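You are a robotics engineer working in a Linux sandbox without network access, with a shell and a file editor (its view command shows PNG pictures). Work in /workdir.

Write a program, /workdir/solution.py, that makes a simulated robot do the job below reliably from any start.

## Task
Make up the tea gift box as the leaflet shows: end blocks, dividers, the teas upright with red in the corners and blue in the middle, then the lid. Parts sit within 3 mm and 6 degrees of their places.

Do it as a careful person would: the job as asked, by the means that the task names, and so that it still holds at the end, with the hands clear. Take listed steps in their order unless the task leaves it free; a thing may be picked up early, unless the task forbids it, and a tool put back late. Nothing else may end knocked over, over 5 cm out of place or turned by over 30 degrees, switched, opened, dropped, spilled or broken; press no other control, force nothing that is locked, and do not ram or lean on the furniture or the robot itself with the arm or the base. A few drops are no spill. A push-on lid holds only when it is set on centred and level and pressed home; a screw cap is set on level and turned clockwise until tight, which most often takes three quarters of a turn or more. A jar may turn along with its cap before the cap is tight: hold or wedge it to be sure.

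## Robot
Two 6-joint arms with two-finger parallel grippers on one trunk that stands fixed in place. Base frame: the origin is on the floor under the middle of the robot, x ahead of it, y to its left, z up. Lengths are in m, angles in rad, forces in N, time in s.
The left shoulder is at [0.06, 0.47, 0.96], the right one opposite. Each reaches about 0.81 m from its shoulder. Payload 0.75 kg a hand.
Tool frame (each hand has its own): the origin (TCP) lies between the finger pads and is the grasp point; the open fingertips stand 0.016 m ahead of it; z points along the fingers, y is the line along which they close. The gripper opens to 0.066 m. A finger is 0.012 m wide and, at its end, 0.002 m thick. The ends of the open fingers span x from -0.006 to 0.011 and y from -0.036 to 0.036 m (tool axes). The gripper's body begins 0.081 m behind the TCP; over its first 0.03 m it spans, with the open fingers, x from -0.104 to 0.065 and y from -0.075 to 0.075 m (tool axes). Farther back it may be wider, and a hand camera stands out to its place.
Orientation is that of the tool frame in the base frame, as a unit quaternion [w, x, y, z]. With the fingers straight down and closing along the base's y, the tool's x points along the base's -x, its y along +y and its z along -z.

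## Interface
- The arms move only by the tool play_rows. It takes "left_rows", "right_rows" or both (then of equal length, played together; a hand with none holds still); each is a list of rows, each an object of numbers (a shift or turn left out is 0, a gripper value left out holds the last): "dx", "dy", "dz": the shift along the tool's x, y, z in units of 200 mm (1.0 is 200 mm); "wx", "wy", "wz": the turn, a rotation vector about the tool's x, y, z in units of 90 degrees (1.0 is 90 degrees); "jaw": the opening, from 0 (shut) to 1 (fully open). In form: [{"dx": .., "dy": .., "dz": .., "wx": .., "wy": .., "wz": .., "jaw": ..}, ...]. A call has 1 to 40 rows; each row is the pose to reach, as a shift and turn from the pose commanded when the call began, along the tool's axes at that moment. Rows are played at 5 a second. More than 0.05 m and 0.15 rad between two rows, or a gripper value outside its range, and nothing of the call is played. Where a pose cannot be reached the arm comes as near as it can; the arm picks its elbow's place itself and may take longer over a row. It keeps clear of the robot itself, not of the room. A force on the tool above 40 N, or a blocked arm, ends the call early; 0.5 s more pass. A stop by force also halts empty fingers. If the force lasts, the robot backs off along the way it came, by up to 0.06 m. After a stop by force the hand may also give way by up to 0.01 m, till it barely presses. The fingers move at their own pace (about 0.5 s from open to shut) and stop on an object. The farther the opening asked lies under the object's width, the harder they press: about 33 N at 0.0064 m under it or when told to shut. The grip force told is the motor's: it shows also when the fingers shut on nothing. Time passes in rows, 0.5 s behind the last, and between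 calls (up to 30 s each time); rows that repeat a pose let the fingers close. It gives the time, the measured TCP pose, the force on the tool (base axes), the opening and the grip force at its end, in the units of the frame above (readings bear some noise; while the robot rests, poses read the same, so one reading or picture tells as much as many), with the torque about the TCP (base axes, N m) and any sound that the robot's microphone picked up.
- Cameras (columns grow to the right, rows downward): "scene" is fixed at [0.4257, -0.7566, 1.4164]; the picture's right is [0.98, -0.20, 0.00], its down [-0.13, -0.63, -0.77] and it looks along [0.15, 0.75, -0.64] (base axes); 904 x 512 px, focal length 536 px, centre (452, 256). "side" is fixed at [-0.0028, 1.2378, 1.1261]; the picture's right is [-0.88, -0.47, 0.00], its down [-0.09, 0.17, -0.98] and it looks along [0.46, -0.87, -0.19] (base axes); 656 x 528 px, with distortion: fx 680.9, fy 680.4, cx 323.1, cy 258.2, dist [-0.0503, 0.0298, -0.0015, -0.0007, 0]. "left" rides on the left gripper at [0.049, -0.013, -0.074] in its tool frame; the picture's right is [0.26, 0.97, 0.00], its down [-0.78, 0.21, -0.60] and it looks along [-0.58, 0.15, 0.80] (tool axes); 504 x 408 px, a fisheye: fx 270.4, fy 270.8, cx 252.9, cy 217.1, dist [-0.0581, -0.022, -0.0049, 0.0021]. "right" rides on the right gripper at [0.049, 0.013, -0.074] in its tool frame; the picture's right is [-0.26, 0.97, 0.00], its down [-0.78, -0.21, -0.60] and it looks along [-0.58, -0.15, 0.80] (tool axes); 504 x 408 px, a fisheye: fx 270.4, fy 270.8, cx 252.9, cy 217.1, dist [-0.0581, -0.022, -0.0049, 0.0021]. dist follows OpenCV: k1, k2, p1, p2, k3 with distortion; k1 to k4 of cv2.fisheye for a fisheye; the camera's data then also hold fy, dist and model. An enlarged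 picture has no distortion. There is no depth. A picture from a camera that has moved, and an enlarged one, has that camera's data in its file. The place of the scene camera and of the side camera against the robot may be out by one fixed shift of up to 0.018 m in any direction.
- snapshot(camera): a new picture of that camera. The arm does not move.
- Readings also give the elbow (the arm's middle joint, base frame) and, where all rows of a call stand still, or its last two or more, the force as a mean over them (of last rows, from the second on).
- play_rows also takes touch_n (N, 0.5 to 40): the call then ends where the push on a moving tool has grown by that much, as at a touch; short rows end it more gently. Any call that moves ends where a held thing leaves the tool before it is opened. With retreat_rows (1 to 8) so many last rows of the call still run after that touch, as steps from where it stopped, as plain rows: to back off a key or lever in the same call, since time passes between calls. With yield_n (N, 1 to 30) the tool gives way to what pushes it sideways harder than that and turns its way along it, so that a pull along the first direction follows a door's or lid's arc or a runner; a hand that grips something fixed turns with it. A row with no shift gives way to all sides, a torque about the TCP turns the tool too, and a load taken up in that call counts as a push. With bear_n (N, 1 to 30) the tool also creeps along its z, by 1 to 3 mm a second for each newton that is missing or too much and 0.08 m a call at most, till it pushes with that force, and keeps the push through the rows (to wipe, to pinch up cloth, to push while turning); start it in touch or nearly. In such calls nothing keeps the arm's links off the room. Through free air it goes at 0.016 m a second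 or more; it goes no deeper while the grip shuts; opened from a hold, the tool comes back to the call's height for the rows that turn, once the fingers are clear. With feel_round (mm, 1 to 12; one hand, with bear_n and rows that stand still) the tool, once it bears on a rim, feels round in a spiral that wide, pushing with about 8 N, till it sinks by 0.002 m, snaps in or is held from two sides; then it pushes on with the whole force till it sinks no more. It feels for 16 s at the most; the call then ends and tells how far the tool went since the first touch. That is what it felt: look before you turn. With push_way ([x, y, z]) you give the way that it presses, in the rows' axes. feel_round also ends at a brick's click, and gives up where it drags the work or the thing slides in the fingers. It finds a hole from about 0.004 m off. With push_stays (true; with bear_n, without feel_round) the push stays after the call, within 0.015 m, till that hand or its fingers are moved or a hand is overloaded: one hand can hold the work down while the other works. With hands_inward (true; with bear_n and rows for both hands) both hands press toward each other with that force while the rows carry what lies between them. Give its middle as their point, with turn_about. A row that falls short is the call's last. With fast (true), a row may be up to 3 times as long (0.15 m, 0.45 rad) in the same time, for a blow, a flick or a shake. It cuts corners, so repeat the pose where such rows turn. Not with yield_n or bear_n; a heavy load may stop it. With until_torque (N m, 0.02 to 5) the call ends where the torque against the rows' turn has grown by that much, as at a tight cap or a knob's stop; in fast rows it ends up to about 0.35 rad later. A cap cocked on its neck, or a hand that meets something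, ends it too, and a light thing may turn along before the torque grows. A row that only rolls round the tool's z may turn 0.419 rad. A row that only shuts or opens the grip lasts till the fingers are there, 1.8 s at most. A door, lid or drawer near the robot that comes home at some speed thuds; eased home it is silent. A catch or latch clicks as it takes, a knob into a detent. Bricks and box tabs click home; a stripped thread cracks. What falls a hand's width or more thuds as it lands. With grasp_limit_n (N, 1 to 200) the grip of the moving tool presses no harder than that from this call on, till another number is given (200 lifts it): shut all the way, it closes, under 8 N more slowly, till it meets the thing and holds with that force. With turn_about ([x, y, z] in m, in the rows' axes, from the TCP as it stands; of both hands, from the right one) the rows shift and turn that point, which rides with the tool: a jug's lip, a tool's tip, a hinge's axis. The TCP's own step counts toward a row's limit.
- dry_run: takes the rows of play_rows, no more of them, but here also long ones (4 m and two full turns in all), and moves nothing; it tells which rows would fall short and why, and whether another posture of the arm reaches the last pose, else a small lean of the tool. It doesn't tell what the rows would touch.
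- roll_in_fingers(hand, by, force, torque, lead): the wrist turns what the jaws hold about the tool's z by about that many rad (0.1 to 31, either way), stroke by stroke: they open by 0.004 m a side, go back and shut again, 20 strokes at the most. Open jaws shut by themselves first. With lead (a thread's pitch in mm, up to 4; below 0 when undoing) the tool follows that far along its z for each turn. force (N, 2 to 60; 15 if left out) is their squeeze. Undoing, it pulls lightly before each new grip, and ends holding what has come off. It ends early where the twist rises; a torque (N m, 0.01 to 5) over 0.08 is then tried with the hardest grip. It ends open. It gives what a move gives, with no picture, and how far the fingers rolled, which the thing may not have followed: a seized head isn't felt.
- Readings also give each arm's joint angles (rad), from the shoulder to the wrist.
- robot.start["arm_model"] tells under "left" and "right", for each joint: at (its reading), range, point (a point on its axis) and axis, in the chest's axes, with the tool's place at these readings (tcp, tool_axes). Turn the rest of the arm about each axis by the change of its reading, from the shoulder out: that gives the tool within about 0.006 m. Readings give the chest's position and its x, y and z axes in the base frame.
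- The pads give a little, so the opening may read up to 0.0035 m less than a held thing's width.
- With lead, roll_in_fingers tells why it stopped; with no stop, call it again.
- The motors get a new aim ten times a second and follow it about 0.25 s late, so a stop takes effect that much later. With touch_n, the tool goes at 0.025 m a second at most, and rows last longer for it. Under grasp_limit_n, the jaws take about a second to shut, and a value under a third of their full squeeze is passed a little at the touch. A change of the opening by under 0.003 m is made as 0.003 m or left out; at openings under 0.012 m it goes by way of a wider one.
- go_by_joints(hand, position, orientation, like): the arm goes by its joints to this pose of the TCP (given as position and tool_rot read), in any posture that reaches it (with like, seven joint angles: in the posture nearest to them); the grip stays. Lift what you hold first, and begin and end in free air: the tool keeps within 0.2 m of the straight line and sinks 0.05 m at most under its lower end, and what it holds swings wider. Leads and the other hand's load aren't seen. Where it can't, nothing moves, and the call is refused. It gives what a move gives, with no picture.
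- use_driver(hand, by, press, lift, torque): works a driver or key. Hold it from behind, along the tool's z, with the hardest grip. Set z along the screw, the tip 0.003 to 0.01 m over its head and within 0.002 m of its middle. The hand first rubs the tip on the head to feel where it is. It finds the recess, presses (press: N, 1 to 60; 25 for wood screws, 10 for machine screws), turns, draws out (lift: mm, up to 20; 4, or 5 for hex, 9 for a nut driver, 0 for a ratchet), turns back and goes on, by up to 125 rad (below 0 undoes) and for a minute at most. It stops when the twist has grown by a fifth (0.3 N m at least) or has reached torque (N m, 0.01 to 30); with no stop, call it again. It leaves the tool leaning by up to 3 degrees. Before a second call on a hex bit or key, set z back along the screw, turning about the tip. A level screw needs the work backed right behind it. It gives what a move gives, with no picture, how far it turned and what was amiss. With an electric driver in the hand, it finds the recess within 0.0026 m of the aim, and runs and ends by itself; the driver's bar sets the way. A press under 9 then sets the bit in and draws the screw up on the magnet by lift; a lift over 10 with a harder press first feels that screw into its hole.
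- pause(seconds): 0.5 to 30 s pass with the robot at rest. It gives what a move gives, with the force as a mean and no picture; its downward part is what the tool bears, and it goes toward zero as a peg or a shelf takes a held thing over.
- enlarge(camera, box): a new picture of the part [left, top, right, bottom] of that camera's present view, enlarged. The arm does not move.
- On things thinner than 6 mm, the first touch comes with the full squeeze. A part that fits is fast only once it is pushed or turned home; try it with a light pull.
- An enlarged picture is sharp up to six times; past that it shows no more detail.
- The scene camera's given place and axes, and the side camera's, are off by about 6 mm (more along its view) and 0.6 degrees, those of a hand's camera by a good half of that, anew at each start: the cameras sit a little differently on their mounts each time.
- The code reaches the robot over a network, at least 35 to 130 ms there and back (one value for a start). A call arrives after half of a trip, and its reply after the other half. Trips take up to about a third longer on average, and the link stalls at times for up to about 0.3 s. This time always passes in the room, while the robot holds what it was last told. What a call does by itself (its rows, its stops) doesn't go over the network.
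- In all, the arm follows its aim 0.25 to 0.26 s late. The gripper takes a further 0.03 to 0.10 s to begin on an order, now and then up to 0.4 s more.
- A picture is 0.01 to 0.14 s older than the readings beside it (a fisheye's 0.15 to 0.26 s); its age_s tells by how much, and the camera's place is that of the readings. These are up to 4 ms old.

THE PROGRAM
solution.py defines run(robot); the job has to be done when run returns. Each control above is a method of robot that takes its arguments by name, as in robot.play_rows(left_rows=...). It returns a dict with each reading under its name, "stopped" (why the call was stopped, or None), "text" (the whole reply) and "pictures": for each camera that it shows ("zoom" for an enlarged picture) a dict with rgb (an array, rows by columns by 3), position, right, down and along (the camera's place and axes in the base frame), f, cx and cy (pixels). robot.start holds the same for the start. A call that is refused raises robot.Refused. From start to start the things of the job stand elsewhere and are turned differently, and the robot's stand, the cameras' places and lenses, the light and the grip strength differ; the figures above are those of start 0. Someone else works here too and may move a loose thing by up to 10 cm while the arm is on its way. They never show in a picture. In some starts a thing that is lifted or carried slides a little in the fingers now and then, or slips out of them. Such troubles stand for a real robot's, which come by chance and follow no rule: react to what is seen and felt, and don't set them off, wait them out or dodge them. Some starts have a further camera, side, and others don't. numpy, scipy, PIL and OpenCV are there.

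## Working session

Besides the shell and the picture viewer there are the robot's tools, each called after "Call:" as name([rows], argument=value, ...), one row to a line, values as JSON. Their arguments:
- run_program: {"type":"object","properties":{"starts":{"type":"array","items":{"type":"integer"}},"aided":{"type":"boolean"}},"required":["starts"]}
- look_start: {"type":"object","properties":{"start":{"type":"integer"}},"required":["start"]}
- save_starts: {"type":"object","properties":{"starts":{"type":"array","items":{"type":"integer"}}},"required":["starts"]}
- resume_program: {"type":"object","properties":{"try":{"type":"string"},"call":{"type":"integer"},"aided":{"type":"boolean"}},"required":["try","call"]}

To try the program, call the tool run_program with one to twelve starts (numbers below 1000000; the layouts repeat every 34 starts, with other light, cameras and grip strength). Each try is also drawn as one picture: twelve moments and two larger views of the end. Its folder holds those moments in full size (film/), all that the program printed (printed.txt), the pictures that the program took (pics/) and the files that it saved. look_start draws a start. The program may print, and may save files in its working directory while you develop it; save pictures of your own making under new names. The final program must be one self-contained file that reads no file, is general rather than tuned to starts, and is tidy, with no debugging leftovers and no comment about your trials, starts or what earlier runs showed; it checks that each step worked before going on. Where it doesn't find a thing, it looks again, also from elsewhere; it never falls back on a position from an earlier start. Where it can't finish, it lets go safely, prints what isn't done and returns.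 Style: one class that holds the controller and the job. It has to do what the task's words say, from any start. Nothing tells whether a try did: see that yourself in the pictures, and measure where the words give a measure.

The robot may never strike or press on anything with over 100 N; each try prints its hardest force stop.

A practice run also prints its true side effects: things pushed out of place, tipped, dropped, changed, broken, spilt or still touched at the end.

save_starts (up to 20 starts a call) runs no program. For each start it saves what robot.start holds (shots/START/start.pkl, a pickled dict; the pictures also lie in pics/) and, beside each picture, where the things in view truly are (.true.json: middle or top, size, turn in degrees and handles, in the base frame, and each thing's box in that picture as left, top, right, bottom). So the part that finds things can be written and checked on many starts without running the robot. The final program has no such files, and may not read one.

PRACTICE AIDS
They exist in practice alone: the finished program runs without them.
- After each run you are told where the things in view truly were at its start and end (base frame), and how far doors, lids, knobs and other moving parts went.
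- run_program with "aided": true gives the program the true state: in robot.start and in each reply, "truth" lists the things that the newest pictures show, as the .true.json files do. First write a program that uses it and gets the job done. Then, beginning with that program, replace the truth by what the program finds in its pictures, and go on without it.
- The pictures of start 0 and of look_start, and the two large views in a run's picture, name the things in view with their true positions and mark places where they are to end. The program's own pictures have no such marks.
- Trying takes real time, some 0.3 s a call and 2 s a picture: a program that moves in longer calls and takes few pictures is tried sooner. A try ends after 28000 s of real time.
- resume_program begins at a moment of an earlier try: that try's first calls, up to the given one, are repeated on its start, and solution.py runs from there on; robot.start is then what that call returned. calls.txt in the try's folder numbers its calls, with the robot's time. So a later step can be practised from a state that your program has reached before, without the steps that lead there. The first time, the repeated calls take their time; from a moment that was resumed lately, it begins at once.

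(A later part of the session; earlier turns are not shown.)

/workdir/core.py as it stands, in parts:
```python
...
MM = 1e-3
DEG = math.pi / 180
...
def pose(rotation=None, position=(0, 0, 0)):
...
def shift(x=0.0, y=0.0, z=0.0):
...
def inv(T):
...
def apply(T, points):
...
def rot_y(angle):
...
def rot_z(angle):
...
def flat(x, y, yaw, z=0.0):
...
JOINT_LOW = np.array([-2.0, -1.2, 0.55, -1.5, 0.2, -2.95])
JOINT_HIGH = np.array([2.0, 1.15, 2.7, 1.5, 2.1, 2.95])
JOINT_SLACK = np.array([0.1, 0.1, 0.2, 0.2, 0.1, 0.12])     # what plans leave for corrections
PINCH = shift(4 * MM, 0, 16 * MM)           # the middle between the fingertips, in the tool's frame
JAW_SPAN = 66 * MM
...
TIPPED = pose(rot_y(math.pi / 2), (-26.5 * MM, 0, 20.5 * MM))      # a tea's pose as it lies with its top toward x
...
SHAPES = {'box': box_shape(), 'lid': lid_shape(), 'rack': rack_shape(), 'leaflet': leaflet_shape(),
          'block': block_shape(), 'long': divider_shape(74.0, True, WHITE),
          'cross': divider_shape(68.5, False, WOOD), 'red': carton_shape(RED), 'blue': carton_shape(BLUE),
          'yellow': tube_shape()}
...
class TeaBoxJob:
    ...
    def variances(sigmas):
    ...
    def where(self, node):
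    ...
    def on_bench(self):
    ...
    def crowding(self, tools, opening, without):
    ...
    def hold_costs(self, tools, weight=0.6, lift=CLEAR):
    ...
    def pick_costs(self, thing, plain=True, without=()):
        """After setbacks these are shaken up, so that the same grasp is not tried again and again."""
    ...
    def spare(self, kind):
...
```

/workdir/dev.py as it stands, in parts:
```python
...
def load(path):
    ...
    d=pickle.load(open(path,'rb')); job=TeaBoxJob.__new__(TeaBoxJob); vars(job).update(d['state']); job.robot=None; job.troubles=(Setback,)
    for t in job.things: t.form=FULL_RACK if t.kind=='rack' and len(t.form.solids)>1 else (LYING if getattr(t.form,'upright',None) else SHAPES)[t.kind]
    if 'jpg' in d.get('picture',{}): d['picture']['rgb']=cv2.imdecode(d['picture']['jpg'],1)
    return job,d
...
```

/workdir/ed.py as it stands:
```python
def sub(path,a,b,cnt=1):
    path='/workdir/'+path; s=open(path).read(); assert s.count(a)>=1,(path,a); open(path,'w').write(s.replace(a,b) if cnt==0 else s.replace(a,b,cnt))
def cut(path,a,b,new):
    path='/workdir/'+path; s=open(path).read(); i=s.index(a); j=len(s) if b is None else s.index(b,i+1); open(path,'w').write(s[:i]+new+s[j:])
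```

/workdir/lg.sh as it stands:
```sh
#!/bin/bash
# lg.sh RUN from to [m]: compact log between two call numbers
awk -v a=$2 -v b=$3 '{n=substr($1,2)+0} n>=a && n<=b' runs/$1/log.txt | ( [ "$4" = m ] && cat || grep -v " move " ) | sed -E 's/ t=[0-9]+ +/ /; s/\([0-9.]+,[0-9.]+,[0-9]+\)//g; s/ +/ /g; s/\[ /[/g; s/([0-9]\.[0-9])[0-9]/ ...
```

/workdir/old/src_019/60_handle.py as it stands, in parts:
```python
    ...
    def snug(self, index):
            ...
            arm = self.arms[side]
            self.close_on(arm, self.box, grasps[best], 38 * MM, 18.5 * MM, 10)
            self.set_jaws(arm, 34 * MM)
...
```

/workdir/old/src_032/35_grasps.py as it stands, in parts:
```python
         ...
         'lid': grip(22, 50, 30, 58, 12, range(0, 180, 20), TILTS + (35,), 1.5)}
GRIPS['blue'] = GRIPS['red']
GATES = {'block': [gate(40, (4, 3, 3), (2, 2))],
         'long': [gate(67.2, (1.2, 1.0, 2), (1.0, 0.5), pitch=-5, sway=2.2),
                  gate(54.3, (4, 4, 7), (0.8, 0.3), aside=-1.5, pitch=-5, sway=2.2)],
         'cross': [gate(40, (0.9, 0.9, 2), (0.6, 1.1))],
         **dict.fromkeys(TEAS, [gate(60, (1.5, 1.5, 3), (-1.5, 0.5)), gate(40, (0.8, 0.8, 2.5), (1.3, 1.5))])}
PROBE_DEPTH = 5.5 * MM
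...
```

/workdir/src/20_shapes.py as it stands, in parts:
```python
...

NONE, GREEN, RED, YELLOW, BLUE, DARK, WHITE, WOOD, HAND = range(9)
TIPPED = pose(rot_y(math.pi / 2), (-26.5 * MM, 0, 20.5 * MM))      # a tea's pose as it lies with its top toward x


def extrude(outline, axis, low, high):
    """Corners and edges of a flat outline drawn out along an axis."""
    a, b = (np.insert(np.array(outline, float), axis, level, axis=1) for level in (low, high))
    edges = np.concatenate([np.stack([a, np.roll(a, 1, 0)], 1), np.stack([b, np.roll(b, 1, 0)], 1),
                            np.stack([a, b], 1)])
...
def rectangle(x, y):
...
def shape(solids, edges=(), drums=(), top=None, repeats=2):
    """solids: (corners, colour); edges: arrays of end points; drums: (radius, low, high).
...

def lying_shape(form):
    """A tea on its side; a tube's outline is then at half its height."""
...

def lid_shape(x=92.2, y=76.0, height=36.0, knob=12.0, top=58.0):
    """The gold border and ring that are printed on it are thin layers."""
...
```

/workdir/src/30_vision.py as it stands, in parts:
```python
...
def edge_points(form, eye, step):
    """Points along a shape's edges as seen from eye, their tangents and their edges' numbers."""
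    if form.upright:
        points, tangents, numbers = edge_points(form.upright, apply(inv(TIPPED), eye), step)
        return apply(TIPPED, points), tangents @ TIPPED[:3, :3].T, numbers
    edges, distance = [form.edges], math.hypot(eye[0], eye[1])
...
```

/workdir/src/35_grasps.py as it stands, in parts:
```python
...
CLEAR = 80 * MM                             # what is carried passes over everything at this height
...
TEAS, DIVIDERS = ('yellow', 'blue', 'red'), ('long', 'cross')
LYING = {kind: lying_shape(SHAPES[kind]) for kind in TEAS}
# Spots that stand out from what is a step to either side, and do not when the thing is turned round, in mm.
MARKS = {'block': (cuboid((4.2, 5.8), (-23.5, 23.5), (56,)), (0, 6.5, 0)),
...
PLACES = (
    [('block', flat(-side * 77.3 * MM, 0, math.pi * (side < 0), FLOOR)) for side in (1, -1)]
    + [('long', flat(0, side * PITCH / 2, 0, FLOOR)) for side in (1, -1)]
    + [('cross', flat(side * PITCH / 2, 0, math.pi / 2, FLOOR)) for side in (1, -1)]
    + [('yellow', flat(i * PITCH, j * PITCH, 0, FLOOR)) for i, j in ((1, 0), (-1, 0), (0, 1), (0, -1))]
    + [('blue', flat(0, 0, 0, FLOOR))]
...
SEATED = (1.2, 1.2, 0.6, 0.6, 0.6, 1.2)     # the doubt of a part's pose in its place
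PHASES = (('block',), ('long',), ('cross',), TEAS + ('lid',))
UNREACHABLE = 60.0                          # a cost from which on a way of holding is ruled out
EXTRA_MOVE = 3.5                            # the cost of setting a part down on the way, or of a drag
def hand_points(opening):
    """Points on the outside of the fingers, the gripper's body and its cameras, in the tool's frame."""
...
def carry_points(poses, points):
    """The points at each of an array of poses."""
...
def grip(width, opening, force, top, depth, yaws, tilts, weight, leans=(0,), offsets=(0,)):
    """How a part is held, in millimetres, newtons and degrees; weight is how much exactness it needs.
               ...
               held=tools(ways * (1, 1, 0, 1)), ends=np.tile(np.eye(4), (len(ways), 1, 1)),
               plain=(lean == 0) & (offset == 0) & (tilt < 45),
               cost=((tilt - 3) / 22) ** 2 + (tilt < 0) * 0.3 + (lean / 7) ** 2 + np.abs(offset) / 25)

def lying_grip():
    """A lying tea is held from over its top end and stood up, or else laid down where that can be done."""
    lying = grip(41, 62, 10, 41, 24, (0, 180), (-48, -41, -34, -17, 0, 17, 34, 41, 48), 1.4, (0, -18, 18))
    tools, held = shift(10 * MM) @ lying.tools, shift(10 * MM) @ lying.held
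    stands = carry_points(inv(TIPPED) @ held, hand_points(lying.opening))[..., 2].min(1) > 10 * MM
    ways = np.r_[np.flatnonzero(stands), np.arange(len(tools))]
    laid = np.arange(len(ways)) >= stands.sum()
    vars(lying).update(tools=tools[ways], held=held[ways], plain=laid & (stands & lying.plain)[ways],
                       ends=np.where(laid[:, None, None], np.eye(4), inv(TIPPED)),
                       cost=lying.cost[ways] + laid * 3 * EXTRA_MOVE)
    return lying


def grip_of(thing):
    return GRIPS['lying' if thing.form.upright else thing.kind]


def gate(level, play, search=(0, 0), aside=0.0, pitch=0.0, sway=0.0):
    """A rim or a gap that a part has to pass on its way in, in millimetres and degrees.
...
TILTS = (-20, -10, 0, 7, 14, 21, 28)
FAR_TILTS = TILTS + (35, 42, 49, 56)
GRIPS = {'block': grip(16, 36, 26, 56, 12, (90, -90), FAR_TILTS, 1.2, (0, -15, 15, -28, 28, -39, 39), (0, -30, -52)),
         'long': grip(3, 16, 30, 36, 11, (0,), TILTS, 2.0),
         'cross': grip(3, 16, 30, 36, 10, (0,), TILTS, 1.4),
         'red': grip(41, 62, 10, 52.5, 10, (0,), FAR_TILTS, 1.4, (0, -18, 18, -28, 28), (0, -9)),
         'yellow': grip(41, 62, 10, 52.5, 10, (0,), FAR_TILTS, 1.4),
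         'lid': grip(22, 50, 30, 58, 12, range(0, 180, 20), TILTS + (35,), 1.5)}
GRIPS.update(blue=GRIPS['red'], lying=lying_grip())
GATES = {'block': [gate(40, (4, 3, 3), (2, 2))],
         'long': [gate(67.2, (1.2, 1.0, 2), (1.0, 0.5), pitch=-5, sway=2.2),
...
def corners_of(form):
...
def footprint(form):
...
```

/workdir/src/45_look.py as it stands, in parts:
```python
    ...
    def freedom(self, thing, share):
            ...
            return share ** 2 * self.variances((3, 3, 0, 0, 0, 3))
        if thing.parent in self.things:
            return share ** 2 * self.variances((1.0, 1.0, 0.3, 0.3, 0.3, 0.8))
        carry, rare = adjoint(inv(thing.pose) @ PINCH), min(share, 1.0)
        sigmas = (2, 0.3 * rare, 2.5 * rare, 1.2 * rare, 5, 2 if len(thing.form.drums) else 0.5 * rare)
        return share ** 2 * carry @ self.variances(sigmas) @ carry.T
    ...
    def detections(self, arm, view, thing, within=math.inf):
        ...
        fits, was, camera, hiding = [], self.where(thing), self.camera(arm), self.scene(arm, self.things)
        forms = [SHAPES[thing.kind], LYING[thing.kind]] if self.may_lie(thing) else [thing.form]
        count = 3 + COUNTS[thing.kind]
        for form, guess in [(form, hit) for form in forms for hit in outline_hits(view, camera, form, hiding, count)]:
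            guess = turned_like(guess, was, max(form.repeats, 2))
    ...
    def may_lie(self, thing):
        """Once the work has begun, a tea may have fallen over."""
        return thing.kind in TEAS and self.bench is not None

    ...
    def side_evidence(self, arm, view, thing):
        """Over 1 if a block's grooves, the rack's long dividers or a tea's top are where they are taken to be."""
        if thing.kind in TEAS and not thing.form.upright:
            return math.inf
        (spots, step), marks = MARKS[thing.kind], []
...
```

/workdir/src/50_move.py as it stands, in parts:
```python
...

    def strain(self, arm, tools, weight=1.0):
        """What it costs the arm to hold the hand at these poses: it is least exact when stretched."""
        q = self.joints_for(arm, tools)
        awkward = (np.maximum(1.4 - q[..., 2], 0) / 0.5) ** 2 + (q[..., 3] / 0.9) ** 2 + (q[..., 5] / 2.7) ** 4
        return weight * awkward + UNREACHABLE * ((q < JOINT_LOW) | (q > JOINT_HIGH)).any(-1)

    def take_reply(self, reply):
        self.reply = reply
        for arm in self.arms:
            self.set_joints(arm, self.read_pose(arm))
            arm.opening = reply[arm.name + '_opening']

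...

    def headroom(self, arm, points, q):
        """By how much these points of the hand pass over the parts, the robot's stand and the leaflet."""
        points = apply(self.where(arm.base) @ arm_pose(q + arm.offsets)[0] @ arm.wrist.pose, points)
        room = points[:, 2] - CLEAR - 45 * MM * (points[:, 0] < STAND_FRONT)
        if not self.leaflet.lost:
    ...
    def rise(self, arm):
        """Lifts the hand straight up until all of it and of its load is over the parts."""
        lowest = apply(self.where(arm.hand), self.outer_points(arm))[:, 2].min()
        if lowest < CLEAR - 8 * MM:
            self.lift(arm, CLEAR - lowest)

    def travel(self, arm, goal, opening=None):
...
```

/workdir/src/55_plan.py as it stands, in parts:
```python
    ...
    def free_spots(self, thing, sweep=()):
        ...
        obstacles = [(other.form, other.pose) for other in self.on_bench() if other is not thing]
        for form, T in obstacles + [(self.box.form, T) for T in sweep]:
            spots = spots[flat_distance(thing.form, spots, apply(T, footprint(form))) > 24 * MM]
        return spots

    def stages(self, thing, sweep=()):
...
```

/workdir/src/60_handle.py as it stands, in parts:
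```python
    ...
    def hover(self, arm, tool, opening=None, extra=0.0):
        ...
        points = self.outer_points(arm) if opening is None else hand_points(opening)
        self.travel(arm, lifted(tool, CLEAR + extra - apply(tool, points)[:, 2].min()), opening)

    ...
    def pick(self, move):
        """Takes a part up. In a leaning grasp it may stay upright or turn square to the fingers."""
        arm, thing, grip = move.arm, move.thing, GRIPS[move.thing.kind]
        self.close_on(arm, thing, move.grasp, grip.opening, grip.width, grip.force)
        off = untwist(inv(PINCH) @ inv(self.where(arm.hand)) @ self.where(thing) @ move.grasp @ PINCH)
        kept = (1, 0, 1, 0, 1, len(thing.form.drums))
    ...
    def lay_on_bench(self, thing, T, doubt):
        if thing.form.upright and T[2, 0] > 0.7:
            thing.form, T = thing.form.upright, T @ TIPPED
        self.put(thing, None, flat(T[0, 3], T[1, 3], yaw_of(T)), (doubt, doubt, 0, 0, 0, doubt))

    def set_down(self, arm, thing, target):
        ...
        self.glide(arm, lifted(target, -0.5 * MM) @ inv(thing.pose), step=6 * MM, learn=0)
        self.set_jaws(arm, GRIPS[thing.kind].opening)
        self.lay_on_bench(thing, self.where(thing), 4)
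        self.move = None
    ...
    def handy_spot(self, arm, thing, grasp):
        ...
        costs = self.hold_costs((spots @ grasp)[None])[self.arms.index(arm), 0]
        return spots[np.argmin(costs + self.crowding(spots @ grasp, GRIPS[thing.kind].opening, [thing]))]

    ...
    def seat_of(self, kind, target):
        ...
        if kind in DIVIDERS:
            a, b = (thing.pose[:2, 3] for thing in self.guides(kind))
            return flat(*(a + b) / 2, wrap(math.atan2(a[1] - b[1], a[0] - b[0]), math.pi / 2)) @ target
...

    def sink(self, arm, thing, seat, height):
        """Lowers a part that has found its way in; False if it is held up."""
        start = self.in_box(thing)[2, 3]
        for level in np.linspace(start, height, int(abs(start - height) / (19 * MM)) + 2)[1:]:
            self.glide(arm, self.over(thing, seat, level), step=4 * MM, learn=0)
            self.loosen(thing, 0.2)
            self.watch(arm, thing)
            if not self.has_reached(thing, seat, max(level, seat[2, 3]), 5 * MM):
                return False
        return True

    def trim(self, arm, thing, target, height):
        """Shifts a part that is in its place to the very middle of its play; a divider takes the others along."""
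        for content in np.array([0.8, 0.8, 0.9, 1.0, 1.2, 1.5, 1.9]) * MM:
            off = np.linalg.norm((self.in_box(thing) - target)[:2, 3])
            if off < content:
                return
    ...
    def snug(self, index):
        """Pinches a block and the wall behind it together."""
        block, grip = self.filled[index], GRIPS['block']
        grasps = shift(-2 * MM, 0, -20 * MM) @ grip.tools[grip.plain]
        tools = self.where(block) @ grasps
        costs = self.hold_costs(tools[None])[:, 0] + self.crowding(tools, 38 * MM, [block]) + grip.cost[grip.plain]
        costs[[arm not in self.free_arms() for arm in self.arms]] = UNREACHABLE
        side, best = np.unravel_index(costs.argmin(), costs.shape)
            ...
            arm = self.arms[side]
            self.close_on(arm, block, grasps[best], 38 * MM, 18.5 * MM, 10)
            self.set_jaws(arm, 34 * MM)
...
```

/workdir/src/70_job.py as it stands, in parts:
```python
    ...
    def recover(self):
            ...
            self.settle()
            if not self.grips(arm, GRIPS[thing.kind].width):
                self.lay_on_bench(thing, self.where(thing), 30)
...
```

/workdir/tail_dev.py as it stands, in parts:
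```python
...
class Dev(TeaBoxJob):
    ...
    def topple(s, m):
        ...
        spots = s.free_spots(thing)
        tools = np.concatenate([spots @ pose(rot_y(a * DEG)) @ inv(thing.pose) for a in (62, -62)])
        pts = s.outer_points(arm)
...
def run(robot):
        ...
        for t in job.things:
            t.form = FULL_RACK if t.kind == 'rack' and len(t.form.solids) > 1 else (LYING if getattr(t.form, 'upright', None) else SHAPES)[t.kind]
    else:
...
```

```bash
cd /workdir && grep -n "" runs/037_start132/printed.txt; awk '{print $1,$2,$4}' runs/037_start132/calls.txt | awk '$3=="play_rows"{n++} END{print n}'; python t_seq.py 037_start132 290 420 8 160 s
```

```text
1:Setback: the cross does not go in
2:Setback: the cross does not go in
3:The gift box is made up.
186
344 344 24
```

View /workdir/v/seq.png

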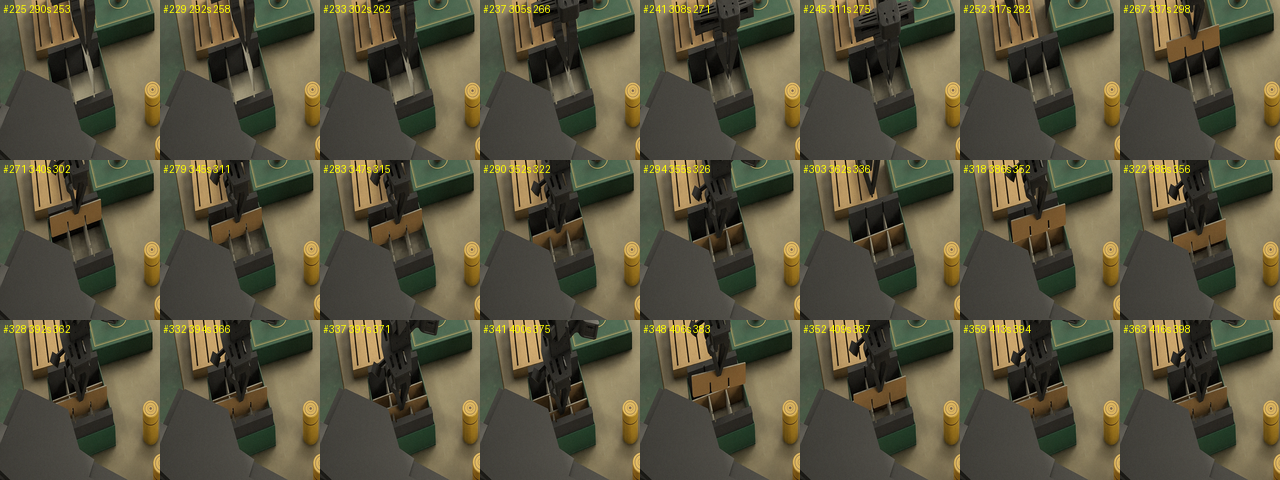

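```bash
cd /workdir && W=170 ./lg.sh 035_start118 318 385 m | grep -v " eye " | cut -c1-150
```

```text
#319 look l cro box lon lon blo blo | H [0.4 0.1 0.6 -0.0 0.5 -0.0] S [-0.7 0.5 45.8 0.0 0.0 0. ]
#320 move l 1 L0.6 miss [0.1 -0.0 -0.8] F [1.2, -3.5, 4.4] 
#321 move l 1 L0 miss [-0.1 0.3 0.4] F [1.7, -2.5, 5.0] 
#324 look l cro box lon lon blo blo | H [0.6 0.1 0.6 0.0 0.0 0.0] S [-0.1 0.8 29.5 0.2 0.5 -0.0]
#324 GATE cross 40 ok calls 9
#325 move l 1 L0.3 miss [-0.6 0.4 -1.0] F [8.7, -11.2, -7.2] 
#328 look l cro box lon lon blo blo | H [0.6 0.1 0.7 0.0 0.2 0.0] S [-0.2 0.8 29.3 0.0 -0.1 -0.4]
#329 move l 1 L0.6 miss [-0.5 -0.6 0.3] F [1.6, -1.6, 4.4] 
#330 move l 1 L0 miss [-0.5 -0.5 -0.1] F [1.9, -2.2, 4.1] 
#333 look l cro box** lon?* lon blo blo? | H [-0.2 0.1 0.9 -0. 1.6 -0.0] S [-0.5 0.0 12.2 -0.1 -1.5 -0.9]
#333 GATE cross 22 ok calls 9
#334 move l 3 L0 miss [0.6 -1.8 1.6] F [-10.7, 13.1, 7.0] 
#337 look l cro box?** lon lon blo | H [-0.6 0.1 1.0 0.0 4.5 0.0] S [0.0 -3.0 3.3 -0.3 -3.4 -0.4 ]
#337 SINK cross 5 BLOCKED
#337 SETBACK the cross does not go in
#339 STEP 4
#339 NOTE again 1
#340 move l 4 L0.3 miss [0.6 1.0 -0.9] F [-0.7, -0.1, -8.1] 
#341 move l 3 L0.2 miss [0.3 0.5 -1.8] F [-10.3, 12.9, -1.4] 
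#344 look l box cro lon blo | H [0.3 0.1 1.2 0.1 2.1 0.1 ] S [-0.3 2.9 73.8 0.4 2.2 -1.0]
#345 move l 2 L0.3 miss [-0.3 0.4 0.5] F [1.8, -1.8, 4.6] 
#348 look l cro box lon lon blo blo | H [0.4 0.1 1.3 0.0 1.9 0.0] S [0.3 0.9 48.2 -0.0 -0.0 -0.0]
#349 move l 1 L0.6 miss [0.7 0.0 0.0] F [2.8, -3.0, 4.5] 
#350 move l 1 L0 miss [-0.1 0.2 0.3] F [3.0, -3.2, 4.8] 
#353 look l cro box lon lon blo blo | H [0.7 0.1 1.2 0.0 1.0 0.0] S [0. 0.6 30.2 -0.1 0.7 -0.0]
#353 GATE cross 40 ok calls 9
#354 move l 1 L0.3 miss [0.0 0.1 -0.3] F [0.9, -1.2, 4.6] 
#357 look l cro box lon lon blo blo | H [0.7 0.1 1.2 0.0 0.9 0.1 ] S [-0.0 0.2 29.3 -0.0 0.1 0.0]
#358 move l 1 L0.6 miss [-0.4 -0.0 0.2 ] F [2.6, -3.1, 3.7] 
#359 move l 1 L0 miss [0.0 -0.6 -0.2 ] F [2.7, -2.0, 3.8] 
#362 look l cro box** lon lon blo blo | H [-0.0 0.1 1.4 0.0 2.2 0.0] S [-0.1 -0.3 11.9 -0.2 -1.5 -0.4]
#362 GATE cross 22 ok calls 9
#363 move l 3 L0 miss [0.0 -0.6 2.0] F [-10.2, 10.2, 6.5] 
#366 look l cro box?** lon lon blo | H [-0.2 0.1 1.4 0.0 3.9 -0. ] S [0.5 -0.5 2.7 -0.2 -2.2 -0.4 ]
#366 SINK cross 5 ok
#367 move l 1 L0.6 miss [0.2 -1.5 2.0] F [-10.6, 10.7, 4.8] 
#368 move l 1 L0.6 miss [-0.4 -0.5 1.6] F [-4.2, 2.9, 6.5] 
#368 TRIM cross 2 [1.4 0.6] [0.4 -0.5 2.6]
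#369 jaws l 16 -> 15.9 0.0
#370 move l 2 L0.3 miss [0.8 1.6 -0.4] F [0.4, -0.1, -7.6] 
#371 move l 1 L0.3 miss [-0.0 -0.2 0.2] F [-0.7, -0.1, -6.4] 
#372 move l 6 L0.2 miss [0.1 -0.1 1.2] F [-0.1, 0.7, -6.8] 
#375 look l box blo blo lon lon cro 
#375 VIEW blo [0.1 -0.3 1.3 -0.2 0.3 0.3] | blo [-0.3 -0.4 0.4 0.5 -0.4 -0.2] | lon [-0.2 0.7 0.5 0.2 0.3 0.3] | lon [0.1 0.6 0.3 0.2 -0.1 0.2] | cro 
#375 DONE cross [0.6 1.1 1.2 1.4 -0.1 -0.0]
#375 STEP 5
#375 MOVE cross left place 4 cost 0.7 tilt 7 [0.3 0.2]
#376 move l 23 L0.2 miss [0.1 0.9 0.2] F [8.7, -4.7, -3.8] 
#378 look l cro rac blo box 
#379 move l 1 L0.7 miss [-0.1 -0.0 0.0] F [2.3, -1.3, 4.1] 
#381 look l cro rac blo 
#382 move l 1 L0.6 miss [-0.5 0.2 -0.5] F [1.1, 0.3, 4.4] 
#383 jaws l 0 -> 1.8 26.8
#384 move l 3 L0.3 miss [-0.9 -0.8 -1.3] F [-0.1, 0.7, -7.9] 
```

```bash
cd /workdir && python - <<'E'
from ed import *
# leaning blocks
sub('src/35_grasps.py',"PHASES = ","LEANING = np.array([36 * MM, 0, 8 * MM, 0, -1, 0])      # the twist of a block that tips out over the box's wall\nPHASES = ")
sub('src/45_look.py',"""        if thing.parent in self.things:
            return share ** 2 * self.variances((1.0, 1.0, 0.3, 0.3, 0.3, 0.8))
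""","""        if thing.parent in self.things:
            tips = LEANING * 6 * DEG * (thing.kind == 'block' and not all(self.filled[:4]))
            return share ** 2 * (self.variances((1.0, 1.0, 0.3, 0.3, 0.3, 0.8)) + np.outer(tips, tips))
""")
sub('src/60_handle.py',"a, b = (thing.pose[:2, 3] for thing in self.guides(kind))","a, b = (apply(thing.pose, (0, 0, 18 * MM))[:2] for thing in self.guides(kind))")
cut('src/60_handle.py',"    def sink(","    def trim(",'''    def sink(self, arm, thing, seat, height):
        """Lowers a part that has found its way in, once more where it is nearly there; False if it is held up."""
        start = self.in_box(thing)[2, 3]
        for level in np.linspace(start, height, int(abs(start - height) / (19 * MM)) + 2)[1:]:
            for nearly in (9 * MM, 0):
                self.glide(arm, self.over(thing, seat, level), step=4 * MM, learn=0)
                for other in (thing, *self.guides(thing.kind)):
                    self.loosen(other, 0.2)
                self.watch(arm, thing)
                if self.has_reached(thing, seat, max(level, seat[2, 3]), 5 * MM):
                    break
                if not self.has_reached(thing, seat, max(level, seat[2, 3]), nearly):
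                    return False
        return True

''')
cut('src/60_handle.py',"        block, grip = self.filled[index], GRIPS['block']\n","        costs[[arm","""        block, grip = self.filled[index], GRIPS['block']
        grasps = PLACES[index][1] @ shift(-2 * MM, 0, -20 * MM) @ grip.tools[grip.plain]
        tools = self.box.pose @ grasps
        costs = self.hold_costs(tools[None])[:, 0] + self.crowding(tools, 38 * MM, [block]) + grip.cost[grip.plain]
""")
sub('src/60_handle.py',"self.close_on(arm, block, grasps[best], 38 * MM, 18.5 * MM, 10)","self.close_on(arm, self.box, grasps[best], 38 * MM, 18.5 * MM, 10)")
# last-resort zone
cut('src/50_move.py',"    def strain(","    def take_reply(",'''    def strain(self, arm, tools, weight=1.0):
        """What it costs the arm to hold the hand at these poses.

        It is least exact when stretched, and a part of the joints' slack is used only as a last resort.
        """
        q = self.joints_for(arm, tools)
        awkward = (np.maximum(1.4 - q[..., 2], 0) / 0.5) ** 2 + (q[..., 3] / 0.9) ** 2 + (q[..., 5] / 2.7) ** 4
        slack = (np.maximum(JOINT_LOW - q, q - JOINT_HIGH) / JOINT_SLACK).max(-1)
        return weight * awkward + np.where(slack > 0.6, UNREACHABLE, (slack > 0) * (15 + 12 * slack))

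''')
E
grep -n "snug\|need(" src/*.py | head -20; cat > t_cover.py <<'E'
from dev import *
f=sorted(glob.glob('runs/038_start130/st/step*.pkl'))
for x in f:
    job,_=load(x)
    if sum(map(bool,job.filled))==9: break
job.rng=np.random.default_rng(0)
t=job.spare('yellow')[0]
for o in job.things:
    if o is not t: o.lost=True
az=0.3
for name,kind,form in [(k,k,SHAPES[k]) for k in ('yellow','red','block')]+[('lying '+k,k,LYING[k]) for k in ('yellow','red')]:
    t.kind,t.form=kind,form; row=[]
    for r in np.arange(0.62,0.785,0.02).tolist()+[0.75,0.77]:
        c=[]
        for yaw in np.arange(0,180,7.5)*DEG:
            t.pose=flat(0.06+r*math.cos(az),-0.47+r*math.sin(az),yaw)
            c.append(job.pick_costs(t,False)[1].min())
        row.append(f'{r:.2f}:{np.mean(np.array(c)<60)*100:.0f}%')
    print(name,len(grip_of(t).tools),' '.join(row))
E
python t_cover.py
```

```text
src/60_handle.py:14:    def need(self, arm, thing, *others):
src/60_handle.py:32:            self.need(arm, thing, *others)
src/60_handle.py:62:        self.need(arm, thing)
src/60_handle.py:79:        self.need(arm, thing)
src/60_handle.py:95:        self.need(arm, thing)
src/60_handle.py:116:        self.need(arm, box)
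src/60_handle.py:140:        self.need(arm, thing, self.box, *self.guides(thing.kind))
src/60_handle.py:259:        self.need(arm, self.box, thing)
src/60_handle.py:315:    def snug(self, index):
src/60_handle.py:342:        self.need(arm, self.box, *parts)
src/70_job.py:65:                    self.snug(index)
yellow 11 0.62:100% 0.64:100% 0.66:100% 0.68:100% 0.70:100% 0.72:100% 0.74:100% 0.76:0% 0.78:0% 0.75:100% 0.77:0%
red 110 0.62:100% 0.64:100% 0.66:100% 0.68:100% 0.70:100% 0.72:100% 0.74:100% 0.76:67% 0.78:0% 0.75:83% 0.77:0%
block 462 0.62:100% 0.64:100% 0.66:100% 0.68:100% 0.70:100% 0.72:100% 0.74:83% 0.76:67% 0.78:54% 0.75:75% 0.77:58%
lying yellow 69 0.62:100% 0.64:100% 0.66:88% 0.68:71% 0.70:58% 0.72:42% 0.74:4% 0.76:0% 0.78:0% 0.75:0% 0.77:0%
lying red 69 0.62:100% 0.64:100% 0.66:88% 0.68:71% 0.70:58% 0.72:42% 0.74:4% 0.76:0% 0.78:0% 0.75:0% 0.77:0%
```

```bash
cd /workdir && python - <<'E'
from ed import *
cut('src/35_grasps.py',"def lying_grip","def grip_of",'''def lying_grip():
    """A lying tea is held from over its top end and stood up, or else laid down where that can be done."""
    lying = grip(41, 66, 10, 41, 24, (0, 90, 180, 270), (-48, -41, -34, -17, 0, 17, 34, 41, 48, 54), 1.4,
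                 (0, -18, 18), (0, -9))
    tools, held = shift(10 * MM) @ lying.tools, shift(10 * MM) @ lying.held
    stands = carry_points(inv(TIPPED) @ held, hand_points(lying.opening))[..., 2].min(1) > 10 * MM
    stands &= np.abs(lying.held[:, 0, 3] - (lying.held @ PINCH)[:, 0, 3] - lying.held[:, 0, 3]) < MM
    count = stands.sum()
    vars(lying).update(tools=np.r_[tools[stands], lying.tools], held=np.r_[held[stands], lying.held],
                       plain=np.r_[np.zeros(count, bool), stands & lying.plain],
                       ends=np.r_[[inv(TIPPED)] * count, lying.ends],
                       cost=np.r_[lying.cost[stands], lying.cost + 3 * EXTRA_MOVE])
    return lying


''')
sub('src/35_grasps.py',"FAR_TILTS = TILTS + (35, 42, 49, 56)","FAR_TILTS = TILTS + (35, 42, 49, 54, 58)")
E
python t_cover.py
```

```text
yellow 12 0.62:100% 0.64:100% 0.66:100% 0.68:100% 0.70:100% 0.72:100% 0.74:100% 0.76:0% 0.78:0% 0.75:100% 0.77:0%
red 120 0.62:100% 0.64:100% 0.66:100% 0.68:100% 0.70:100% 0.72:100% 0.74:100% 0.76:67% 0.78:0% 0.75:83% 0.77:0%
block 504 0.62:100% 0.64:100% 0.66:100% 0.68:100% 0.70:100% 0.72:100% 0.74:83% 0.76:67% 0.78:54% 0.75:75% 0.77:58%
lying yellow 258 0.62:100% 0.64:100% 0.66:100% 0.68:100% 0.70:100% 0.72:100% 0.74:67% 0.76:0% 0.78:0% 0.75:0% 0.77:0%
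lying red 258 0.62:100% 0.64:100% 0.66:100% 0.68:100% 0.70:100% 0.72:100% 0.74:67% 0.76:0% 0.78:0% 0.75:0% 0.77:0%
```

```bash
cd /workdir && python - <<'E'
from ed import *
# shapes
cut('src/20_shapes.py',"TIPPED = ","\n\n\ndef extrude","")
sub('src/20_shapes.py',"= range(9)\n\n\n\n","= range(9)\n\n\n")
cut('src/20_shapes.py',"def lying_shape","def lid_shape",'''def lying_shape(form, looks=None, repeats=1):
    """A shape that has fallen over, with its top toward x; it may be known by the looks of a plainer one.

    tipped is the upright shape's pose in its frame. A tube's outline is at half its height.
    """
    looks = looks or form
    tipped = pose(rot_y(math.pi / 2) @ rot_z(math.pi / 2), (-form.middle[2], 0, form.high[1] + form.low[2]))
    solids = [(apply(tipped, corners * MM) / MM, colour) for corners, colour in looks.solids]
    lying = shape(solids, top=tipped[2, 3] / MM if len(form.drums) else None, repeats=repeats)
    lying.upright, lying.looks, lying.tipped = form, looks, tipped
    return lying


def slab_shape(x=8.0, y=68.5, height=56.0):
    """A block whose grooves may be on either side."""
    corners, edges = extrude(rectangle(x, y), 2, 0, height)
    return shape([(corners, DARK)], [edges])


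''')
sub('src/30_vision.py',"""edge_points(form.upright, apply(inv(TIPPED), eye), step)
        return apply(TIPPED, points), tangents @ TIPPED[:3, :3].T, numbers""","""edge_points(form.looks, apply(inv(form.tipped), eye), step)
        return apply(form.tipped, points), tangents @ form.tipped[:3, :3].T, numbers""")
# grasps
sub('src/35_grasps.py',"LYING = {kind: lying_shape(SHAPES[kind]) for kind in TEAS}\n","""ON_END = lying_shape(SHAPES['block'], slab_shape(), 2)      # a flat block is righted by way of its end
LYING = {'block': lying_shape(ON_END, repeats=2), **{kind: lying_shape(SHAPES[kind]) for kind in TEAS}}
""")
sub('src/35_grasps.py',"FAR_TILTS = TILTS + (35, 42, 49, 54, 58)","FAR_TILTS = TILTS + (35, 42, 49, 56)")
sub('src/35_grasps.py',"plain=(lean == 0) & (offset == 0) & (tilt < 45),","centred=offset == 0, plain=(lean == 0) & (offset == 0) & (tilt < 45),")
cut('src/35_grasps.py',"def lying_grip","def gate(",'''def lying_grip(form, ahead, force, depth, yaws, leans, offsets):
    """A fallen part is held ahead of its middle and stood up, or else laid down where that can be done."""
    _, half, top = form.high / MM
    lying = grip(2 * half, JAW_SPAN / MM, force, top, depth, yaws, LYING_TILTS, 1.4, leans, offsets)
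    tools, held = shift(ahead * MM) @ lying.tools, shift(ahead * MM) @ lying.held
    room = carry_points(inv(form.tipped) @ held, hand_points(JAW_SPAN))[..., 2].min(1)
    stands = lying.centred & (room > 10 * MM) & ((inv(form.tipped) @ held)[:, 2, 2] < -0.45)
    vars(lying).update(tools=np.r_[tools[stands], lying.tools], held=np.r_[held[stands], lying.held],
                       plain=np.r_[np.zeros(stands.sum(), bool), stands & lying.plain],
                       ends=np.r_[[inv(form.tipped)] * stands.sum(), lying.ends],
                       cost=np.r_[lying.cost[stands], lying.cost + 3 * EXTRA_MOVE])
    return lying


def grip_of(thing):
    if not thing.form.upright:
        return GRIPS[thing.kind]
    return LYING_GRIPS['tea' if thing.kind in TEAS else 'on end' if thing.form is ON_END else 'flat']


''')
sub('src/35_grasps.py',"GRIPS.update(blue=GRIPS['red'], lying=lying_grip())\n","""GRIPS['blue'] = GRIPS['red']
LYING_TILTS = (-48, -41, -34, -17, 0, 17, 34, 41, 48, 54)
LYING_GRIPS = {'tea': lying_grip(LYING['red'], 10, 10, 23.5, (0, 90, 180, 270), (0, -18, 18), (0, -9)),
               'flat': lying_grip(LYING['block'], 52, 26, 9, (0, 180), (0,), (0, -48)),
               'on end': lying_grip(ON_END, 14, 26, 18, (0, 180), (0,), (0,))}
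""")
# looking
sub('src/45_look.py',"""        forms = [SHAPES[thing.kind], LYING[thing.kind]] if self.may_lie(thing) else [thing.form]
""","""        forms = [SHAPES[thing.kind], LYING[thing.kind]] if self.may_lie(thing) else [thing.form]
        forms += [ON_END] * (thing.form is ON_END)
""")
sub('src/45_look.py','''"""Once the work has begun, a tea may have fallen over."""
        return thing.kind in TEAS and''','''"""Once the work has begun, a tea or a block may have fallen over."""
        return thing.kind in LYING and''')
sub('src/45_look.py',"        if thing.kind in TEAS and not thing.form.upright:\n","        if (thing.kind in TEAS) != bool(thing.form.upright):\n")
# moving
sub('src/50_move.py',"    def headroom(self",'''    def clear_height(self):
        """The height from which on the hand and its load pass over the parts."""
        return CLEAR + ON_END.high[1] * 10 * any(thing.form is ON_END for thing in self.on_bench())

    def headroom(self''')
sub('src/50_move.py',"CLEAR + ON_END.high[1] * 10 * any(thing.form is ON_END for thing in self.on_bench())","CLEAR * (2 if any(thing.form is ON_END for thing in self.on_bench()) else 1)")
sub('src/50_move.py',"room = points[:, 2] - CLEAR - 45","room = points[:, 2] - self.clear_height() - 45")
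sub('src/50_move.py',"""        lowest = apply(self.where(arm.hand), self.outer_points(arm))[:, 2].min()
        if lowest < CLEAR - 8 * MM:
            self.lift(arm, CLEAR - lowest)
""","""        under = self.clear_height() - apply(self.where(arm.hand), self.outer_points(arm))[:, 2].min()
        if under > 8 * MM:
            self.lift(arm, under)
""")
sub('src/60_handle.py',"lifted(tool, CLEAR + extra - apply","lifted(tool, self.clear_height() + extra - apply")
# planning
sub('src/55_plan.py',"""        for form, T in obstacles + [(self.box.form, T) for T in sweep]:
            spots = spots[flat_distance(thing.form, spots, apply(T, footprint(form))) > 24 * MM]
""","""        for form, T in obstacles + [(self.box.form, T) for T in sweep]:
            for own in filter(None, (thing.form, thing.form.upright)):
                spots = spots[flat_distance(own, spots, apply(T, footprint(form))) > 24 * MM]
""")
# handling
sub('src/60_handle.py',"""        arm, thing, grip = move.arm, move.thing, GRIPS[move.thing.kind]
        self.close_on(arm, thing, move.grasp, grip.opening, grip.width, grip.force)
""","""        arm, thing, grip = move.arm, move.thing, grip_of(move.thing)
        move.width = np.ptp(corners_of(thing.form) @ move.held[:3, 1]) if thing.form.upright else grip.width
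        self.close_on(arm, thing, move.grasp, grip.opening, move.width, grip.force)
""")
sub('src/60_handle.py',"""        if thing.form.upright and T[2, 0] > 0.7:
            thing.form, T = thing.form.upright, T @ TIPPED
""","""        if thing.form.upright and T[2, 0] > 0.7:
            thing.form, T = thing.form.upright, T @ thing.form.tipped
            thing.sides_known = thing.form is not SHAPES['block']
""")
sub('src/60_handle.py',"        self.set_jaws(arm, GRIPS[thing.kind].opening)\n","        self.set_jaws(arm, grip_of(thing).opening)\n")
sub('src/60_handle.py',"self.crowding(spots @ grasp, GRIPS[thing.kind].opening, [thing])","self.crowding(spots @ grasp, grip_of(thing).opening, [thing])")
sub('src/70_job.py',"if not self.grips(arm, GRIPS[thing.kind].width):","if not self.grips(arm, self.move.width):")
# dev
FORM="FULL_RACK if t.kind=='rack' and len(t.form.solids)>1 else SHAPES[t.kind] if not getattr(t.form,'upright',None) else ON_END if t.form.high[2]>0.1 else LYING[t.kind]"
sub('dev.py',"FULL_RACK if t.kind=='rack' and len(t.form.solids)>1 else (LYING if getattr(t.form,'upright',None) else SHAPES)[t.kind]",FORM)
sub('tail_dev.py',"FULL_RACK if t.kind == 'rack' and len(t.form.solids) > 1 else (LYING if getattr(t.form, 'upright', None) else SHAPES)[t.kind]",FORM)
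sub('tail_dev.py',"for a in (62, -62)])","for a in np.array((1, -1)) * (30 if thing.kind == 'block' else 62)])")
sub('t_cover.py',"for k in ('yellow','red')]:","for k in ('red','block')]+[('on end','block',ON_END)]:")
sub('t_cover.py',"[(k,k,SHAPES[k]) for k in ('yellow','red','block')]+","")
sub('t_cover.py',"np.arange(0.62,0.785,0.02).tolist()+[0.75,0.77]","np.arange(0.3,0.785,0.04)")
sub('t_cover.py',"            c.append(job.pick_costs(t,False)[1].min())","            p=job.pick_costs(t,False)[1].min(0); c.append((p.min(),p[grip_of(t).ends[:,2,2]<0.5].min()))")
sub('t_cover.py',"{np.mean(np.array(c)<60)*100:.0f}%","{np.mean(np.array(c)[:,0]<60)*100:.0f}/{np.mean(np.array(c)[:,1]<60)*100:.0f}")
E
sed -n 1,8p src/20_shapes.py; python t_cover.py; python - <<'E'
from dev import *
for f in (LYING['red'],LYING['yellow'],LYING['block'],ON_END): print(f.low/MM,f.high/MM,f.top/MM)
for k,g in LYING_GRIPS.items(): print(k,len(g.tools),(g.ends[:,2,2]<.5).sum(),g.plain.sum(),g.width)
E
```

```text
# ---------------------------------------------------------------- shapes of the parts
# A shape is a set of convex solids, for occlusion, and of the edges that a camera sees.
# Its origin is in the middle of its foot. Measures are in millimetres until shape() is done.

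NONE, GREEN, RED, YELLOW, BLUE, DARK, WHITE, WOOD, HAND = range(9)


def extrude(outline, axis, low, high):
lying red 258 0.30:100/100 0.34:100/100 0.38:100/100 0.42:100/100 0.46:100/83 0.50:100/67 0.54:100/54 0.58:100/46 0.62:100/38 0.66:100/29 0.70:100/21 0.74:67/4 0.78:0/0
lying block 47 0.30:100/100 0.34:100/100 0.38:100/100 0.42:100/79 0.46:100/71 0.50:100/79 0.54:100/92 0.58:100/83 0.62:79/79 0.66:62/62 0.70:50/50 0.74:38/38 0.78:17/17
on end 26 0.30:100/100 0.34:100/100 0.38:100/100 0.42:100/96 0.46:100/96 0.50:100/96 0.54:100/100 0.58:92/92 0.62:79/79 0.66:67/67 0.70:50/50 0.74:33/33 0.78:0/0
[-26.15 -20.15   0.35] [26.15 20.15 40.65] 40.65
[-26.25 -20.5    0.  ] [26.25 20.5  41.  ] 20.5
[-68.5 -28.   -0. ] [68.5 28.  16. ] 16.000000000000018
[-28.  -8.   0.] [ 28.   8. 137.] 137.0
tea 258 18 4 0.040299999999999996
flat 47 7 5 0.056000000000000015
on end 26 6 4 0.016000000000000007
```

```bash
cd /workdir && ls && cat cfg.json && wc -l src/* && cat build.py
```

```text
build.py
cfg.json
core.py
dev.py
ed.py
lg.sh
mont.py
old
ov.sh
pics
plot.py
runs
shots
solution.py
src
start0
t_a.py
t_b.py
t_bias.py
t_bias2.py
t_big.py
t_blk.py
t_c.py
t_calib.py
t_cam.py
t_cam2.py
t_cov.py
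t_cover.py
t_dq.py
t_e.py
t_end.py
t_far.py
t_fing.py
t_fing2.py
t_fing3.py
t_fit.py
t_fr.py
t_g.py
t_h.py
t_h2.py
t_info.py
t_k.py
t_l.py
t_l2.py
t_lay.py
t_lay2.py
t_lidleaf.py
t_lids.py
t_lie.py
t_mont.py
t_ov.py
t_plan.py
t_plan2.py
t_raw.py
t_reach.py
t_rect.py
t_right.py
t_s.py
t_scan.py
t_scan2.py
t_seq.py
t_settle.py
t_sh.py
t_tea.py
t_tip.py
t_true.py
t_unused.py
t_x.py
tail.py
tail_dev.py
tail_exp.py
tail_survey.py
tail_trim.py
v
{}
    97 src/10_geom.py
    51 src/15_arm.py
   173 src/20_shapes.py
   294 src/30_vision.py
   176 src/35_grasps.py
   136 src/40_model.py
   295 src/45_look.py
   159 src/50_move.py
   182 src/55_plan.py
   369 src/60_handle.py
   120 src/70_job.py
     4 src/80_run.py
  2056 total
import glob,sys
src=''.join(open(f).read() for f in sorted(glob.glob('/workdir/src/*.py')))
open('/workdir/core.py','w').write(src)
tail=''.join(open(f'/workdir/{f}').read() for f in sys.argv[1:])
open('/workdir/solution.py','w').write(src+tail.replace('@CFG@',open('/workdir/cfg.json').read().strip()))
```

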